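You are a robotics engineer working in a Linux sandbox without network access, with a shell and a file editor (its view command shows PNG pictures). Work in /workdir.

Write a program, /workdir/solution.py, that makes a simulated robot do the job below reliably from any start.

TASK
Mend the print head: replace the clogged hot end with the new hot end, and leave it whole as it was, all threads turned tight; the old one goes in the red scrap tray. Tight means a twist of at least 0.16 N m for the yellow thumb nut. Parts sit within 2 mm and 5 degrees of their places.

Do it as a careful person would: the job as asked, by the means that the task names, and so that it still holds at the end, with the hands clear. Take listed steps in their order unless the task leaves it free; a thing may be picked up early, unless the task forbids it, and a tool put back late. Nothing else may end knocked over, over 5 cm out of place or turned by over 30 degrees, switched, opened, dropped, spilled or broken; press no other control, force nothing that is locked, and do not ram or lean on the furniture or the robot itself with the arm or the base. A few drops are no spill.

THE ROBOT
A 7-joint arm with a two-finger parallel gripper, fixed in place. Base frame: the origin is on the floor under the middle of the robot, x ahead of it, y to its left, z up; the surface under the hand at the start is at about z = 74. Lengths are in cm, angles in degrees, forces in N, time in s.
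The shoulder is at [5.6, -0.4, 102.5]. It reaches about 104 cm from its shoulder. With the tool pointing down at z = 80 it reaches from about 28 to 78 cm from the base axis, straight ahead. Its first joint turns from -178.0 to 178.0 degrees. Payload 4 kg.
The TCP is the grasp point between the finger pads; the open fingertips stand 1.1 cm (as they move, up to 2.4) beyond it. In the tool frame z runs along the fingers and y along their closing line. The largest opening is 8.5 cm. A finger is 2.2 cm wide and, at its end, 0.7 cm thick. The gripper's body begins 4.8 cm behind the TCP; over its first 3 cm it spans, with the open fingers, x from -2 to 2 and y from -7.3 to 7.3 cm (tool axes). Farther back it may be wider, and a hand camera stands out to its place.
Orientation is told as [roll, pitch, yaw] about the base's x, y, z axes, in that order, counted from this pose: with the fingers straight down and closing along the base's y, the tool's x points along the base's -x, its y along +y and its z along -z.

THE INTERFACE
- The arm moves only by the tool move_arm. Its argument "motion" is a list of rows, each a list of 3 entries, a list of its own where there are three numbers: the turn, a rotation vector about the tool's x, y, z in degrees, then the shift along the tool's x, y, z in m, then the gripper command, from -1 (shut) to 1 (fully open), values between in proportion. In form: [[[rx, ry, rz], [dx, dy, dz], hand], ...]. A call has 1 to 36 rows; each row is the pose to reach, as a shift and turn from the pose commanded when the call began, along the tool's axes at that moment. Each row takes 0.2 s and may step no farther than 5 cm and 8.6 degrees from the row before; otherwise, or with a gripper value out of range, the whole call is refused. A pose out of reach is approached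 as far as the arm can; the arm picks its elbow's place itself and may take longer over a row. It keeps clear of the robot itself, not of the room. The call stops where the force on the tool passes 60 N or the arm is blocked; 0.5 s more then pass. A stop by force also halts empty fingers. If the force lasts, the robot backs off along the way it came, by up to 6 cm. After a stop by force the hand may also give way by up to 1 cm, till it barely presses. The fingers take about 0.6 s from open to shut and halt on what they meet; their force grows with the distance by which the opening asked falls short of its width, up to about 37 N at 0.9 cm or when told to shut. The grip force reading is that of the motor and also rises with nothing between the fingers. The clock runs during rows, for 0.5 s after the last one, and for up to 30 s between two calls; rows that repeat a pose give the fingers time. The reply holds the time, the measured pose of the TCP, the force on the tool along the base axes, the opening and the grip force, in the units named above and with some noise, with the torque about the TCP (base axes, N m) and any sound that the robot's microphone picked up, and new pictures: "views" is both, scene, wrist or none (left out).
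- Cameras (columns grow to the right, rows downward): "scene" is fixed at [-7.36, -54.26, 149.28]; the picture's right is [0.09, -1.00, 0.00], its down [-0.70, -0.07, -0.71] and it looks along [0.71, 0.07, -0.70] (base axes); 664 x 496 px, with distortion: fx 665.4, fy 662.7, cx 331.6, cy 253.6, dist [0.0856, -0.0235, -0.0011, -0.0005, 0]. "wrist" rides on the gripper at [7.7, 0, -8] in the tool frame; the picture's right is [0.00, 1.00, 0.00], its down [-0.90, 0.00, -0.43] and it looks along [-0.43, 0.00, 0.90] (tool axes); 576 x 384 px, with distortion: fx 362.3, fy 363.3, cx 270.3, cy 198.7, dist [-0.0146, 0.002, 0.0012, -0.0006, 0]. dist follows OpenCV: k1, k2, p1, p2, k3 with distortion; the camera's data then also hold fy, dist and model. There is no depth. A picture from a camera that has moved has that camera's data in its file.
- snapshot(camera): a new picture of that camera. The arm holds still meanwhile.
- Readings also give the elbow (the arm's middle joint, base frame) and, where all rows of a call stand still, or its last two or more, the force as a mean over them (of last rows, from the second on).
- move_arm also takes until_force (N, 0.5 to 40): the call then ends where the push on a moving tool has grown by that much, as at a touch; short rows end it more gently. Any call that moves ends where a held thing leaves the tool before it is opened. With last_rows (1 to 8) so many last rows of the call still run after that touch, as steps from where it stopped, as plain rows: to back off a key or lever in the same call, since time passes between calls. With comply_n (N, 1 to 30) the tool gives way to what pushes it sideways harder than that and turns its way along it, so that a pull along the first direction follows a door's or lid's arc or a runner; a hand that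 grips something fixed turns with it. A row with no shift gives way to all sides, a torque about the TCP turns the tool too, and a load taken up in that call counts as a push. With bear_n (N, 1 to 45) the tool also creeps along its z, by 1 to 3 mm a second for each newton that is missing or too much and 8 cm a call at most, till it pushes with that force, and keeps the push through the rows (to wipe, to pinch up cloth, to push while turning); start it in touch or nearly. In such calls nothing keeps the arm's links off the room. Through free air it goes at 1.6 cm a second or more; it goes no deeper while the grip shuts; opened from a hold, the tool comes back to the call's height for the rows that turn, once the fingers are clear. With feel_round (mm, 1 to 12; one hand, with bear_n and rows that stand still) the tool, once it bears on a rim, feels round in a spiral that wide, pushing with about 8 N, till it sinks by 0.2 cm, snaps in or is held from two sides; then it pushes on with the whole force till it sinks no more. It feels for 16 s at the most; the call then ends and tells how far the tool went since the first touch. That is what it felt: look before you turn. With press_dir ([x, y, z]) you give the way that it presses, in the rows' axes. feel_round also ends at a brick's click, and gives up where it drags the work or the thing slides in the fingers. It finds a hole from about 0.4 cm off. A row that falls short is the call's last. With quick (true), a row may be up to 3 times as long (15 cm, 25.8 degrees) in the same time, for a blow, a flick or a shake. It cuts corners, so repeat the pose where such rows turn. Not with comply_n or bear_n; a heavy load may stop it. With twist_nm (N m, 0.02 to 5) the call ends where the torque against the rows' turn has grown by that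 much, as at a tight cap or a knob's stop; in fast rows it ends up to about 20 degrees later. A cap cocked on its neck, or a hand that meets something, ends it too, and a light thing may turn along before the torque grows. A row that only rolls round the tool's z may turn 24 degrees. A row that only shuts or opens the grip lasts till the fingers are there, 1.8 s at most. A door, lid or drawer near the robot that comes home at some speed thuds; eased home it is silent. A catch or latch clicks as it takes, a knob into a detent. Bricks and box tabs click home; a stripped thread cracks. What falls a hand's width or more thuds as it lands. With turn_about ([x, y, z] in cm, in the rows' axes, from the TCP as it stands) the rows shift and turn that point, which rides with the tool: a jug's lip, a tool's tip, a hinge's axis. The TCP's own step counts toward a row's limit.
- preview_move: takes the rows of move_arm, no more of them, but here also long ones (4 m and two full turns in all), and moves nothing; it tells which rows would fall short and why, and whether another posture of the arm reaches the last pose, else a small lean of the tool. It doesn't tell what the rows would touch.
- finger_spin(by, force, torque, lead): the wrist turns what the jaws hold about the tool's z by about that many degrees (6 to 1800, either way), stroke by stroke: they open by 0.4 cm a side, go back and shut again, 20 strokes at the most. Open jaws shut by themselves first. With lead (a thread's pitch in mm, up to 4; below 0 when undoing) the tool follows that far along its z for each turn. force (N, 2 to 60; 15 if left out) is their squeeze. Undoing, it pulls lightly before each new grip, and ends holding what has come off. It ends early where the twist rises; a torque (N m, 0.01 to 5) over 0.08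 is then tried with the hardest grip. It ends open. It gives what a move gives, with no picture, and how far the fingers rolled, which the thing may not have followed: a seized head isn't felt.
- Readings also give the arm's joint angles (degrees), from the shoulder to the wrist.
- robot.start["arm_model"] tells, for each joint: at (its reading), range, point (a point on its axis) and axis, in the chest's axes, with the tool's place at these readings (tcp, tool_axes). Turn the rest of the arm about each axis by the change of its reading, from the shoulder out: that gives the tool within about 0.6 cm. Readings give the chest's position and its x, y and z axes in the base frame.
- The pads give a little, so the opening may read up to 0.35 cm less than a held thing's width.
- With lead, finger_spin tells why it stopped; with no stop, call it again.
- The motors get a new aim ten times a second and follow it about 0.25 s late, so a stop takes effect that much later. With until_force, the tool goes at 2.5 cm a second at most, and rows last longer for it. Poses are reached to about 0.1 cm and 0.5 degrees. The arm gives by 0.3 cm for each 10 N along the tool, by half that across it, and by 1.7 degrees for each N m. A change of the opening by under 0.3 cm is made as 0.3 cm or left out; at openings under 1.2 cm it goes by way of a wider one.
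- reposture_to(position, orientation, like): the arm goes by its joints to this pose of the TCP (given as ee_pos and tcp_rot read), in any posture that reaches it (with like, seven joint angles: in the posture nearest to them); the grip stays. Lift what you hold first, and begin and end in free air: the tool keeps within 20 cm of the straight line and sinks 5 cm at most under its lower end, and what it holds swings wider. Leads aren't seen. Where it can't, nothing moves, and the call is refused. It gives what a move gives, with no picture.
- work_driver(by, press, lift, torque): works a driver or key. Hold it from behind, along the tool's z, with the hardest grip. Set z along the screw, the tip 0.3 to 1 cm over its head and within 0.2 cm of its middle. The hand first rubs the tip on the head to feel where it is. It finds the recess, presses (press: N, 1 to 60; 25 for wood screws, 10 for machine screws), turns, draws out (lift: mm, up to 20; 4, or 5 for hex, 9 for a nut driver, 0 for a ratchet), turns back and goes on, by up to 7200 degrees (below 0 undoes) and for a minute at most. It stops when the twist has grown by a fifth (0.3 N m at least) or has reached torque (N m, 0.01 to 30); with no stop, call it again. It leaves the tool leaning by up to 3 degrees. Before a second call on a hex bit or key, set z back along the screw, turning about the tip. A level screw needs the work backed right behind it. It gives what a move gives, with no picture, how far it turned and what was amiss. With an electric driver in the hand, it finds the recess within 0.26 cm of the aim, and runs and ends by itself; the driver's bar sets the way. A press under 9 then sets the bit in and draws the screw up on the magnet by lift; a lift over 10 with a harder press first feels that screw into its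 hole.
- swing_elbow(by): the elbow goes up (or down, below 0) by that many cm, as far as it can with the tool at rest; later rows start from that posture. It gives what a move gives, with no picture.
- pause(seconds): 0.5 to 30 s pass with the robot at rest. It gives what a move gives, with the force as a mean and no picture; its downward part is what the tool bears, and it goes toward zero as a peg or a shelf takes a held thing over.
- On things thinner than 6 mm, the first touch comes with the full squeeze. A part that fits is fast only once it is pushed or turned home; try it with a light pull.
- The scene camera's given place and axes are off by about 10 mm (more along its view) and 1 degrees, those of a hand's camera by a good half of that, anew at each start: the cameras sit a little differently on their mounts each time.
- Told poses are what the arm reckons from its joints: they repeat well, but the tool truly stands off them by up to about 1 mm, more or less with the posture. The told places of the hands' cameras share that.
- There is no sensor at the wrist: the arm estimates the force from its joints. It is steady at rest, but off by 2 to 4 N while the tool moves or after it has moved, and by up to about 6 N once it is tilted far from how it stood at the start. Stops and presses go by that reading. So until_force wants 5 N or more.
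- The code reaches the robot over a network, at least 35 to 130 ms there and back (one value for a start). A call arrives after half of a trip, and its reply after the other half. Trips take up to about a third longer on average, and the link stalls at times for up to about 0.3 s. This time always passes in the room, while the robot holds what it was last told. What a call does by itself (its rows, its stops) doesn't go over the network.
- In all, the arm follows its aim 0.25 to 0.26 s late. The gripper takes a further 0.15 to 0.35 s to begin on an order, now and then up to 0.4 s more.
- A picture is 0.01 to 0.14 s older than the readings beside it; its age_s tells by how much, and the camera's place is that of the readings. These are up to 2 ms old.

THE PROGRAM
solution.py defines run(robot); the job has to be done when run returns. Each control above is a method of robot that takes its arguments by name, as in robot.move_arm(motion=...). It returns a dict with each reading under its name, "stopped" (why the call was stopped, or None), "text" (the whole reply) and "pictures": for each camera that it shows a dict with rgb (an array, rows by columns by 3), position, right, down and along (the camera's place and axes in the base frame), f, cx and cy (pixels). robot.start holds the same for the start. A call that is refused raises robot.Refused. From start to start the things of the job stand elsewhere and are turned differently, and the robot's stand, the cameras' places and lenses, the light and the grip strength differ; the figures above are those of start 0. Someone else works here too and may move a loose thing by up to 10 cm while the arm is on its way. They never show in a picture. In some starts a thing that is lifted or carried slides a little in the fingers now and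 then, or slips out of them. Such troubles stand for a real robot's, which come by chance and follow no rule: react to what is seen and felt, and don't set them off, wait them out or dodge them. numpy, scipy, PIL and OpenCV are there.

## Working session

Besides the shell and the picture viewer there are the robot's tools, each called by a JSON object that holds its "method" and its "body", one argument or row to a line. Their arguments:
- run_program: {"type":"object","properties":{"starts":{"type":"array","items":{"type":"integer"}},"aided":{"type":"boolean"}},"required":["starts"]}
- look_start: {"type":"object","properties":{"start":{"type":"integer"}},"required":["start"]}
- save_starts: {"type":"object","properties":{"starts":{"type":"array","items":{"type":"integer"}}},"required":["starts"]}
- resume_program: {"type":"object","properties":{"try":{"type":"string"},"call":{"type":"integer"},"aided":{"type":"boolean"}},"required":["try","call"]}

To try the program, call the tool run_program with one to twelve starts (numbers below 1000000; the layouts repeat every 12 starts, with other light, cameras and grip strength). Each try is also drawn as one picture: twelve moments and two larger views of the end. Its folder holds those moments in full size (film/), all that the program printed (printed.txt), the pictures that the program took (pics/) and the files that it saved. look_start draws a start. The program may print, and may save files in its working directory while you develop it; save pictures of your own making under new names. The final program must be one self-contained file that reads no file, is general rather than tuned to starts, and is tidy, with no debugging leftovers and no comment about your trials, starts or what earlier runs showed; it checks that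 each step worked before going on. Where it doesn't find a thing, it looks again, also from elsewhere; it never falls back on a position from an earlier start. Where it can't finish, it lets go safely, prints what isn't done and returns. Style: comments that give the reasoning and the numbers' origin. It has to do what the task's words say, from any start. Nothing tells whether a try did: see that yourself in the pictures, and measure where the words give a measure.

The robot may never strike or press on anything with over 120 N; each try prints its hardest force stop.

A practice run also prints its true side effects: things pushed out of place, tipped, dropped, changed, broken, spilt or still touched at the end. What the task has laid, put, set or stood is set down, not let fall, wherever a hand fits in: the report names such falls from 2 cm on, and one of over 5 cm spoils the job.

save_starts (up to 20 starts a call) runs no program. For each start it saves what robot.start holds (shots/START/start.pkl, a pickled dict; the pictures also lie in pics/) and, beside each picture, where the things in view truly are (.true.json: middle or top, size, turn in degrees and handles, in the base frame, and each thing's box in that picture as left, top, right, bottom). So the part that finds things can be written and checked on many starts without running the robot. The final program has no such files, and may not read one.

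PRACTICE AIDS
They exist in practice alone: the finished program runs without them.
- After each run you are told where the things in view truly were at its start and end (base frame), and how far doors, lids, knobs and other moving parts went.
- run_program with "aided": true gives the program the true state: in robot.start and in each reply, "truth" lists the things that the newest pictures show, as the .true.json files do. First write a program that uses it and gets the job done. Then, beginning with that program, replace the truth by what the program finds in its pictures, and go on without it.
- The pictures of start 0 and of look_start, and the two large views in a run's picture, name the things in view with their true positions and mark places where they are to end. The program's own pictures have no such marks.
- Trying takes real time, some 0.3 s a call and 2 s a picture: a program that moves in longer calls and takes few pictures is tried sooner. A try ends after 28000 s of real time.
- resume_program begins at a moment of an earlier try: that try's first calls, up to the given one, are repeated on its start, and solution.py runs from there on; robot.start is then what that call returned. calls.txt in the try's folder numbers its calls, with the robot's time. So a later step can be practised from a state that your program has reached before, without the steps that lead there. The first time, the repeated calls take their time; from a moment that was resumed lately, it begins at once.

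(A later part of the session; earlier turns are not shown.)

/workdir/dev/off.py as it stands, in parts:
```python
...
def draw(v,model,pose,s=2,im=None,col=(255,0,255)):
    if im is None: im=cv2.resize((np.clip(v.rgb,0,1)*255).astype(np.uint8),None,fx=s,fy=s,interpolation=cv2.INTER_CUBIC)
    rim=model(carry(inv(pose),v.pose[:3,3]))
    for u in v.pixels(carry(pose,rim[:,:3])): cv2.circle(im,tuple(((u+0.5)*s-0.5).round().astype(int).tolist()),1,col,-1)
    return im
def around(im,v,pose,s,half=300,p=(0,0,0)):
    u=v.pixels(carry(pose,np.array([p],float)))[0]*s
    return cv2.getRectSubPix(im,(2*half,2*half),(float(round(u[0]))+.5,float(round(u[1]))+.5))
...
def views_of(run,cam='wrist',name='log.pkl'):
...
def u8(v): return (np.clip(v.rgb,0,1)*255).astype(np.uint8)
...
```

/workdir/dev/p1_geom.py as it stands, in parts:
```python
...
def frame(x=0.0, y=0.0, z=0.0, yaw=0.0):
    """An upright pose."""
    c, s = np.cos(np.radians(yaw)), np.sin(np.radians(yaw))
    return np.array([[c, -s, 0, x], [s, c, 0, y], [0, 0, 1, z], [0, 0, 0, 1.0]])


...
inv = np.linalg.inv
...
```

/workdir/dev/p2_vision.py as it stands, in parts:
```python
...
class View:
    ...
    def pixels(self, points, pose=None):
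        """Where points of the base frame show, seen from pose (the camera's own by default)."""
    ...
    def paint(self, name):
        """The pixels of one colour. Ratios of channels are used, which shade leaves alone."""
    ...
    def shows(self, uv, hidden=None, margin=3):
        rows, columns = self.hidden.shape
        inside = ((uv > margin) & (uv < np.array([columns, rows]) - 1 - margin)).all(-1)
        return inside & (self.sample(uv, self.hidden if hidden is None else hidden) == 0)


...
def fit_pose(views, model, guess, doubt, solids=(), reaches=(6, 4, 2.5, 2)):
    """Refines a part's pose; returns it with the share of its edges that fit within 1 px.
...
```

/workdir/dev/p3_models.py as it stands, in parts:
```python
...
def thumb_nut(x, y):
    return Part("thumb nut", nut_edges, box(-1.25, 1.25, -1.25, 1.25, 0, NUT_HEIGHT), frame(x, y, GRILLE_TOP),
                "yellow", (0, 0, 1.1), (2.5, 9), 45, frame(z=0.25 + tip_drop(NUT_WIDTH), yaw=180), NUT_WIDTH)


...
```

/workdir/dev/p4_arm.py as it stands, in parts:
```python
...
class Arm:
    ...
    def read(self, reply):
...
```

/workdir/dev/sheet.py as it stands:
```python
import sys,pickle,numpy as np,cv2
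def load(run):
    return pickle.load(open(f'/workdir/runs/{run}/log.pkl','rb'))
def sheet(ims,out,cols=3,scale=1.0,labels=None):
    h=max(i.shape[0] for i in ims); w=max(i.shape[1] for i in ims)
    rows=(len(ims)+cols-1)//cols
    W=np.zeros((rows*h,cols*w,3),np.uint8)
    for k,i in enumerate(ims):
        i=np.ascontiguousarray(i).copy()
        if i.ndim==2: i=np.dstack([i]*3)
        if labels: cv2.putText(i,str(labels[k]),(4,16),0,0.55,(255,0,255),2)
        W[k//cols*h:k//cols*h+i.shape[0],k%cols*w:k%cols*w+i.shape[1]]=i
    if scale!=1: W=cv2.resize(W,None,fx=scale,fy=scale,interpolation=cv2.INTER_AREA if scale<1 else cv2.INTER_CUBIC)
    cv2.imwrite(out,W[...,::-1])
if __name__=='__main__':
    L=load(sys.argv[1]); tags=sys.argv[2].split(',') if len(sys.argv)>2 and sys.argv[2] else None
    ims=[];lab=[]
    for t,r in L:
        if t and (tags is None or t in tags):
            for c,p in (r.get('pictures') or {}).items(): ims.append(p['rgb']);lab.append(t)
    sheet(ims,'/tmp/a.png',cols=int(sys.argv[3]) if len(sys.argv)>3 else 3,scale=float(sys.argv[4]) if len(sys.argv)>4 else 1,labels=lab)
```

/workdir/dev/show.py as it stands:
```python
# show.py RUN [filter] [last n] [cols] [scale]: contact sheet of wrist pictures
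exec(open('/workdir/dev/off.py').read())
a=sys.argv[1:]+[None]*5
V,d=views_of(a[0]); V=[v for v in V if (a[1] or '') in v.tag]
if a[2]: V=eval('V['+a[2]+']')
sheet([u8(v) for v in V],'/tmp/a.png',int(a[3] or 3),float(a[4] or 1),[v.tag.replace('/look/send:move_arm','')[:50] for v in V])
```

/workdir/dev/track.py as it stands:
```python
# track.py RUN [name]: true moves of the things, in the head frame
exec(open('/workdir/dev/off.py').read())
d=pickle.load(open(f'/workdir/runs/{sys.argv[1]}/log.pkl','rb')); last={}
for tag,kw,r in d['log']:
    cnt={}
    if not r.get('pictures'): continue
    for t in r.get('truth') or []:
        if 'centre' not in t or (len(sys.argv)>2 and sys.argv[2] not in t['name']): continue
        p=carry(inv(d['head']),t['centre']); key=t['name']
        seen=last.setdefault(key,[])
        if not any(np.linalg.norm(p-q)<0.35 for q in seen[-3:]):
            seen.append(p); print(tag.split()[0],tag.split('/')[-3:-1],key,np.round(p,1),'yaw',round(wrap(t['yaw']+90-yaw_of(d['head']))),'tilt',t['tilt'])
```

View /workdir/runs/018_start6/film.png

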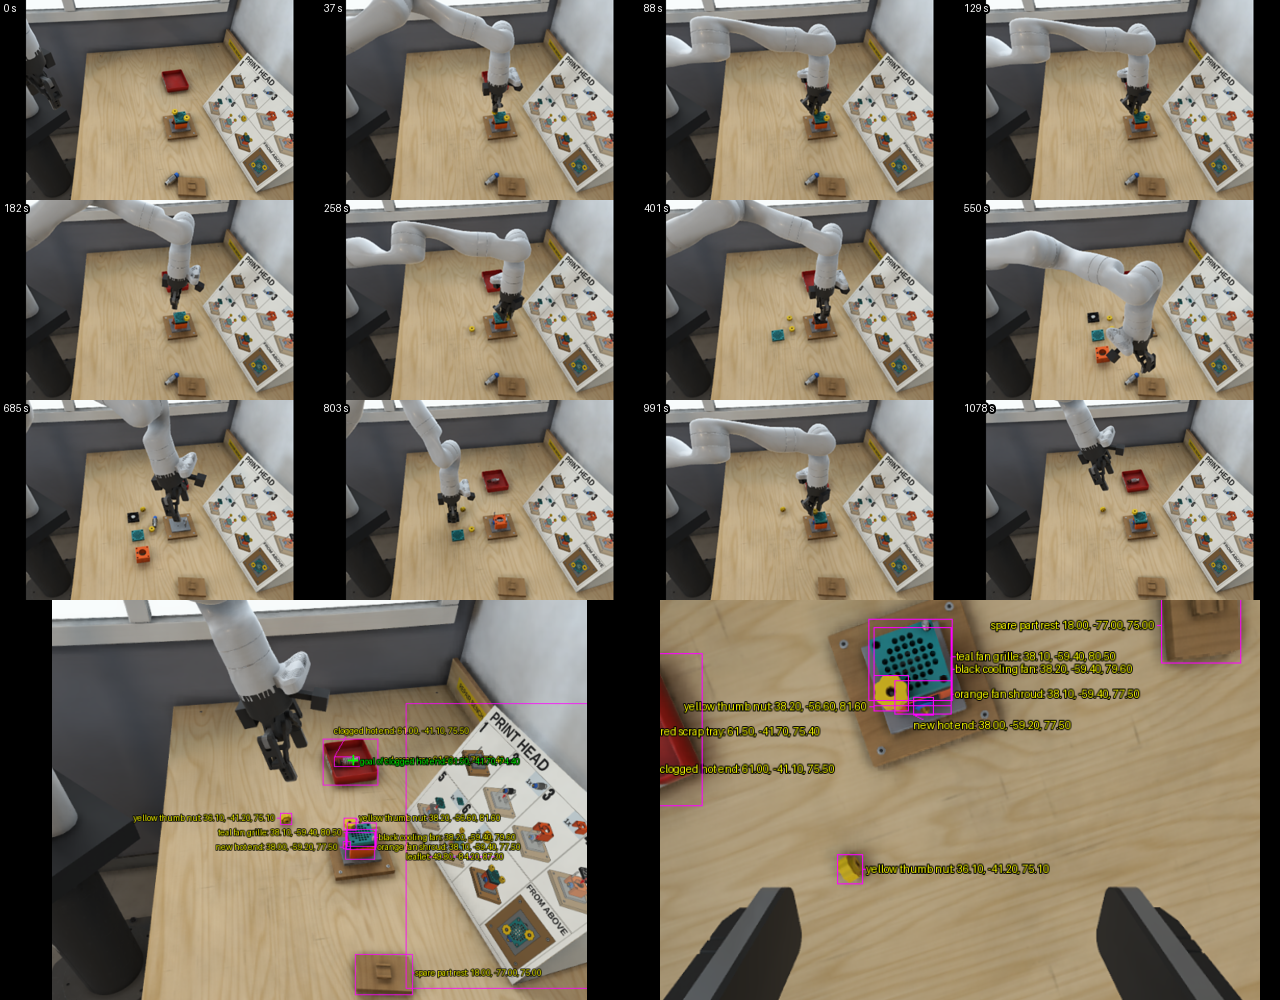

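```bash
cd /workdir && python3 - <<'EOF'
import re,numpy as np,collections
np.set_printoptions(suppress=True,linewidth=200,precision=3)
D=collections.defaultdict(list)
for s in range(12):
    for l in open(f'runs/018_start{s}/notes.txt'):
        m=re.match(r'\[(\d+)\] hold (.*?) ([\d.]+) \[(.*?)\] \[(.*?)\]',l)
        if m and not (s==4 and int(m[1])>540):
            a=np.array(m[4].split(),float); D[m[2]].append((s,int(m[1]),float(m[3]),a))
        m=re.match(r'\[(\d+)\] in (.*?) (None|[-\d.]+) \[(.*?)\]',l)
        if m and (m[3]=='None' or abs(float(m[3]))>0.11) and s!=4: print(s,l.strip()[:110])
        if re.match(r'\[\d+\] down \d',l) or re.search(r'last look 0\.[0-6]',l) and s!=4: print(s,l.strip()[:90])
for k,v in D.items():
    A=np.array([x[3] for x in v]); print(k,len(v),'mean',A.mean(0),'sd',A.std(0),'min share',min(x[2] for x in v))
    for x in v:
        if np.abs(x[3][:3]).max()>0.12 or np.abs(x[3][3:]).max()>2: print('    ',x)
EOF
python3 dev/show.py 018_start6 pick "0:8" 4 0.7
```

```text
0 [652] in thumb nut -0.114 [ 0.077  0.027 -0.114  0.11  -0.114 -0.171] [ 1.5 -4.6  1.5]
2 [573] in thumb nut -0.117 [ 0.051 -0.007 -0.117 -0.029 -0.024  0.032] [ 2.  -1.9  1.4]
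3 [557] last look 0.0 [ 0.  0.  0.  0.  0. -0.]
5 [546] in thumb nut -0.146 [ 0.071  0.005 -0.147  0.157 -0.221  0.158] [ 0.4 -0.9  2. ]
5 [556] in thumb nut -0.159 [ 0.118 -0.003 -0.159  0.125  0.052  0.288] [ 0.5 -0.5  1.5]
5 [564] in thumb nut -0.168 [ 0.174 -0.003 -0.166 -0.116 -0.281  0.215] [ 2.6 -1.9  2.5]
5 [578] in thumb nut -0.175 [ 0.043  0.01  -0.175  0.298 -0.157 -0.031] [ 0.5 -1.6  2.4]
5 [592] in thumb nut -0.166 [ 0.125  0.06  -0.162  0.192 -0.125 -0.08 ] [ 2.5 -0.6  0.8]
5 [600] in thumb nut -0.169 [ 0.132 -0.044 -0.164 -0.129  0.058 -0.118] [-0.7 -3.4  2. ]
5 [614] in thumb nut 0.205 [-0.056  0.055  0.202  0.059 -0.145  0.035] [-2.  -0.8  2.7]
5 [655] in thumb nut -0.113 [ 0.065  0.004 -0.114 -0.145 -0.075  0.117] [ 0.6 -1.6  1.3]
6 [284] down 77.78 [ 0.051 -0.093  0.569  0.1   -0.    -0.099]
6 [305] down 77.78 [ 0.025 -0.019  0.571 -0.1   -0.2    0.12 ]
6 [326] down 77.79 [ 0.047 -0.002  0.555  0.2    0.1   -0.107]
6 [349] down 77.78 [ 0.038 -0.013  0.569  0.     0.1   -0.022]
6 [378] down 77.74 [ 0.015  0.029  0.548 -0.1    0.    -0.022]
6 [570] in thumb nut -0.154 [ 0.106  0.01  -0.15  -0.022 -0.083 -0.034] [ 0.2 -3.7 -0.2]
7 [271] last look 0.642 [-0.012  0.007  0.     0.     0.    -0.067]
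8 [583] in thumb nut -0.122 [ 0.074 -0.001 -0.12   0.014 -0.04   0.054] [1.3 0.2 1.3]
thumb nut 74 mean [-0.04   0.003 -0.002 -0.001  0.386  0.034] sd [0.047 0.015 0.043 0.041 0.684 0.134] min share 0.698
     (4, 159, 0.962, array([-0.131,  0.004,  0.008, -0.043,  0.451, -0.071]))
     (4, 501, 0.885, array([-0.132,  0.013,  0.107,  0.019,  1.536,  0.081]))
     (6, 84, 0.774, array([-0.253, -0.007,  0.153, -0.045,  2.194, -0.1  ]))
     (6, 564, 0.943, array([-0.09 , -0.008,  0.186, -0.025,  2.259, -0.056]))
     (8, 571, 0.83, array([-0.136, -0.042,  0.06 ,  0.004,  1.147, -0.15 ]))
     (10, 84, 0.788, array([-0.133,  0.003,  0.009,  0.013,  0.222,  0.041]))
fan grille 31 mean [-0.002 -0.011  0.01  -0.026 -0.017 -0.043] sd [0.018 0.022 0.011 0.054 0.069 0.08 ] min share 0.976
cooling fan 34 mean [-0.007 -0.002  0.006 -0.028  0.017 -0.017] sd [0.02  0.022 0.017 0.059 0.09  0.099] min share 0.938
fan shroud 31 mean [-0.008 -0.001  0.012 -0.067  0.439  0.013] sd [0.021 0.02  0.011 0.073 0.421 0.068] min share 0.871
clogged hot end 11 mean [-0.001  0.007  0.023  0.     0.165 -0.123] sd [0.022 0.013 0.009 0.001 0.315 0.415] min share 0.588
new hot end 28 mean [ 0.001 -0.004  0.002 -0.    -0.092 -0.022] sd [0.013 0.028 0.013 0.    0.516 0.155] min share 0.727
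```

View /tmp/a.png

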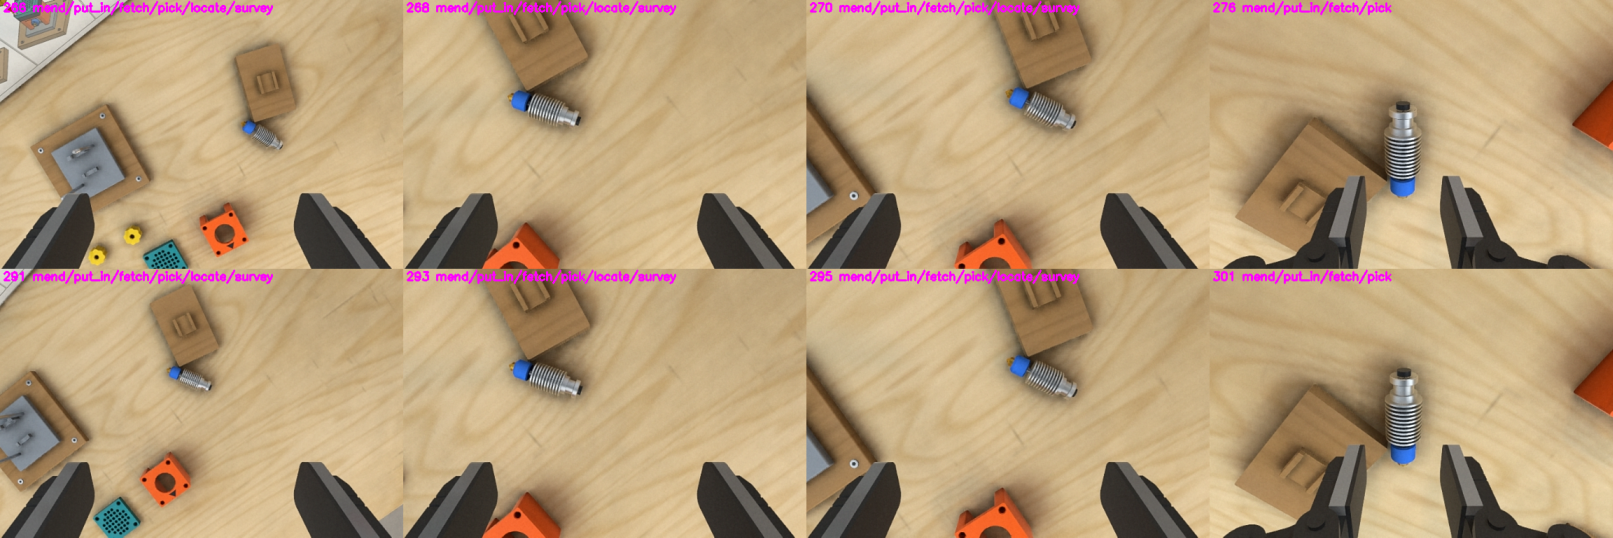

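```bash
cd /workdir
cat > /tmp/n1.py <<'EOF'
exec(open('/workdir/dev/off.py').read())
nut=thumb_nut(0,0); ims=[];tags=[]
for run,calls in (('018_start4',(418,422,496,501,630)),('018_start6',(84,560,564)),('018_start5',(540,))):
    V,d=views_of(run)
    for v in V:
        if v.tag.split()[0].isdigit() and int(v.tag.split()[0]) in calls:
            pose=v.hand@inv(nut.hold); p,s=fit_pose([v],nut_edges,pose,[.2,.1,.1,1,3,1.5])
            ims.append(around(draw(v,nut_edges,p,4),v,p,4,190,(0,0,.9))); tags.append(run[-6:]+' '+v.tag.split()[0])
sheet(ims,'/tmp/a.png',4,1,tags)
EOF
python3 /tmp/n1.py; grep -h "located" runs/018_start*/notes.txt | awk '{k=$3" "$4; v=($5+0>0)?$5:$6; if(!(k in m)||v<m[k])m[k]=v; a[k]=a[k]" "substr(v,1,4)} END{for(k in m)print k,m[k],a[k]}'
```

```text
fan grille 0.7  0.91 1.0 1.0 0.7 0.95 0.99 0.88 1.0 0.99 1.0
cooling fan 0.923  0.96 0.97 0.92 0.96 0.97 1.0 0.93 0.96 0.98 0.97 0.99 0.99 0.97 1.0
new hot 0.702  0.86 0.95 0.92 0.93 1.0 0.91 0.89 0.93 0.77 0.86 0.90 0.96 0.70 0.91 0.91 0.92 0.92 0.82 0.90 0.91 0.83 0.94
thumb nut 0.625  0.89 0.87 0.78 0.85 0.85 0.86 0.82 0.77 0.80 0.78 0.72 0.78 0.94 0.65 0.70 0.68 0.70 0.63 0.66 0.70 0.62 0.67 0.82 0.83 0.85 0.75 0.90 0.84 0.84 0.89
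fan shroud 0.894  0.90 0.95 1.0 0.93 0.94 0.89 0.95 0.98 0.99 0.97
```

View /tmp/a.png

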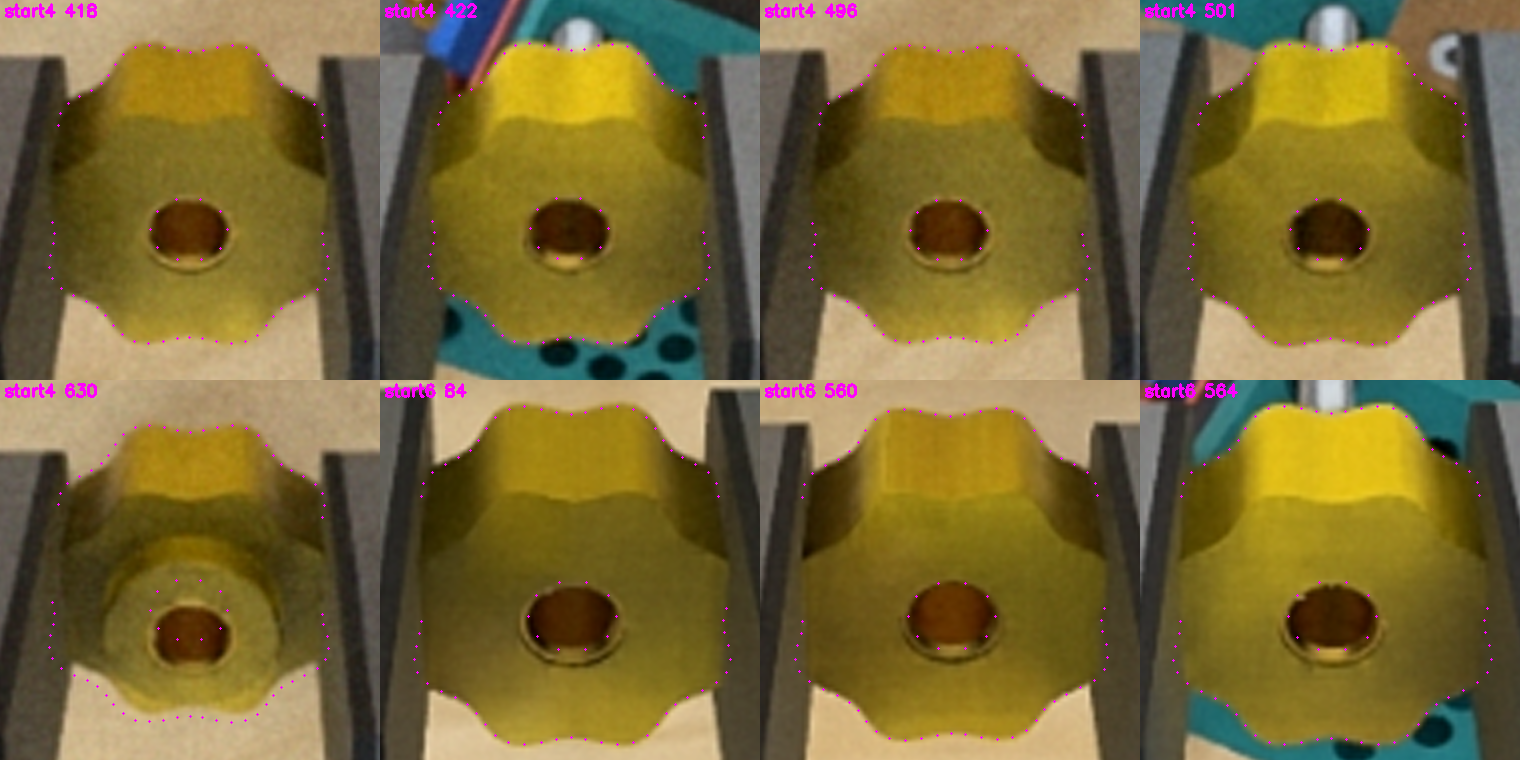

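```bash
cd /workdir && for s in 0 2 3 5 7 8 10 11; do awk '/ stroke /{printf "%s:%s ", $3,$4} / spin /{print "spin", $(NF-1)} /set down thumb/{print ""}' runs/018_start$s/notes.txt | grep . ; done | cut -c1-120 | sed -n '1,32p'; grep -h "located fan grille 0.[678]" runs/018_start*/notes.txt; grep -l "located fan grille 0.7" runs/018_start*/notes.txt
cat > /tmp/n2.py <<'EOF'
exec(open('/workdir/dev/off.py').read())
ims=[]
for s in (0,2,5,7,8,10):
    V,d=views_of(f'018_start{s}'); best=None
    tr=[t for v in V[-20:] for t in v.r['truth'] if 'clogged' in t['name']][-1]; P=frame(*tr['centre'])
    for v in V[-40:]:
        uv=v.pixels(P[:3,3][None]); 
        if v.shows(uv,margin=30)[0]:
            k=np.linalg.norm(uv[0]-[288,190])
            if best is None or k<best[0]: best=(k,v)
    if best is None: continue
    v=best[1]; im=u8(v); m=im.copy()
    for n,c in (('steel',(0,255,255)),('black',(0,0,255)),('red',(255,0,0))): m[v.paint(n)]=c
    for x in (im,m): ims.append(around(cv2.resize(x,None,fx=2,fy=2),v,P,2,130))
sheet(ims,'/tmp/a.png',6,1,['']*len(ims))
EOF
python3 /tmp/n2.py
```

```text
0:2.24 1:2.24 2:2.24 3:2.24 4:2.24 5:2.24 6:2.24 7:2.24 8:2.24 
0:2.24 1:2.24 2:2.24 3:2.24 4:2.24 5:2.24 6:2.24 7:2.24 8:2.24 
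1:2.24 2:2.24 3:2.24 4:2.24 5:2.24 6:2.24 7:2.32 spin 1.0
1:2.24 2:2.24 3:2.24 4:2.24 5:2.24 6:2.24 7:2.28 spin 2.0
0:2.24 1:2.24 2:2.24 3:2.24 4:2.24 5:2.24 6:2.24 7:2.24 8:2.24 
0:2.24 1:2.24 2:2.24 3:2.24 4:2.24 5:2.24 6:2.24 7:2.24 8:2.24 
1:2.24 2:2.24 3:2.24 4:2.24 5:2.24 6:2.24 7:2.32 spin 1.0
1:2.24 2:2.24 3:2.24 4:2.24 5:2.24 6:2.24 7:2.28 spin 1.0
0:2.24 1:2.24 2:2.24 3:2.24 4:2.24 5:2.24 6:2.24 7:2.24 8:2.24 9:2.24 
0:2.24 1:2.24 2:2.24 3:2.24 4:2.24 5:2.24 6:2.24 7:2.24 8:2.24 
1:2.24 2:2.24 3:2.24 4:2.24 5:2.24 6:2.24 7:2.32 spin 48.0
1:2.24 2:2.24 3:2.24 4:2.24 5:2.24 6:2.24 7:2.27 spin 0.0
0:2.23 1:2.23 2:2.23 3:2.23 4:2.23 5:2.23 6:2.23 7:2.23 8:2.23 
0:2.23 1:2.23 2:2.23 3:2.23 4:2.23 5:2.23 6:2.23 7:2.23 8:2.23 
1:2.23 2:2.23 3:2.23 4:2.23 5:2.23 6:2.23 7:2.28 spin 1.0
1:2.23 2:2.23 3:2.23 4:2.23 5:2.23 6:2.23 7:2.28 spin 1.0
0:2.23 1:2.23 2:2.23 3:2.23 4:2.23 5:2.23 6:2.23 7:2.23 8:2.23 
0:2.23 1:2.23 2:2.23 3:2.23 4:2.23 5:2.23 6:2.23 7:2.23 8:2.23 
1:2.23 2:2.23 3:2.23 4:2.23 5:2.23 6:2.23 7:2.23 spin 1.0
1:2.23 2:2.23 3:2.23 4:2.23 5:2.23 6:2.23 7:2.23 spin 34.0
0:2.24 1:2.24 2:2.24 3:2.24 4:2.24 5:2.24 6:2.24 7:2.24 8:2.24 
0:2.24 1:2.24 2:2.24 3:2.24 4:2.24 5:2.24 6:2.24 7:2.24 8:2.24 
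1:2.24 2:2.24 3:2.24 4:2.24 5:2.24 6:2.24 7:2.31 spin 1.0
1:2.24 2:2.24 3:2.24 4:2.24 5:2.24 6:2.24 7:2.28 spin 1.0
0:2.24 1:2.24 2:2.24 3:2.24 4:2.24 5:2.24 6:2.24 7:2.24 8:2.24 
0:2.24 1:2.24 2:2.24 3:2.24 4:2.24 5:2.24 6:2.24 7:2.24 8:2.24 
1:2.24 2:2.24 3:2.24 4:2.24 5:2.24 6:2.24 7:2.32 spin 1.0
1:2.24 2:2.24 3:2.24 4:2.24 5:2.24 6:2.24 7:2.28 spin 1.0
0:2.24 1:2.24 2:2.24 3:2.24 4:2.24 5:2.24 6:2.24 7:2.24 8:2.24 
0:2.24 1:2.24 2:2.24 3:2.24 4:2.24 5:2.24 6:2.24 7:2.24 8:2.24 
1:2.24 2:2.24 3:2.24 4:2.24 5:2.24 6:2.24 7:2.32 spin 1.0
1:2.24 2:2.24 3:2.24 4:2.24 5:2.24 6:2.24 7:2.28 spin 1.0
[423] located fan grille 0.7 [-11.959   8.009  -0.008   0.      0.      0.047]
[403] located fan grille 0.882 [-11.992   8.034  -0.01    0.      0.     -0.04 ]
runs/018_start2/notes.txt
```

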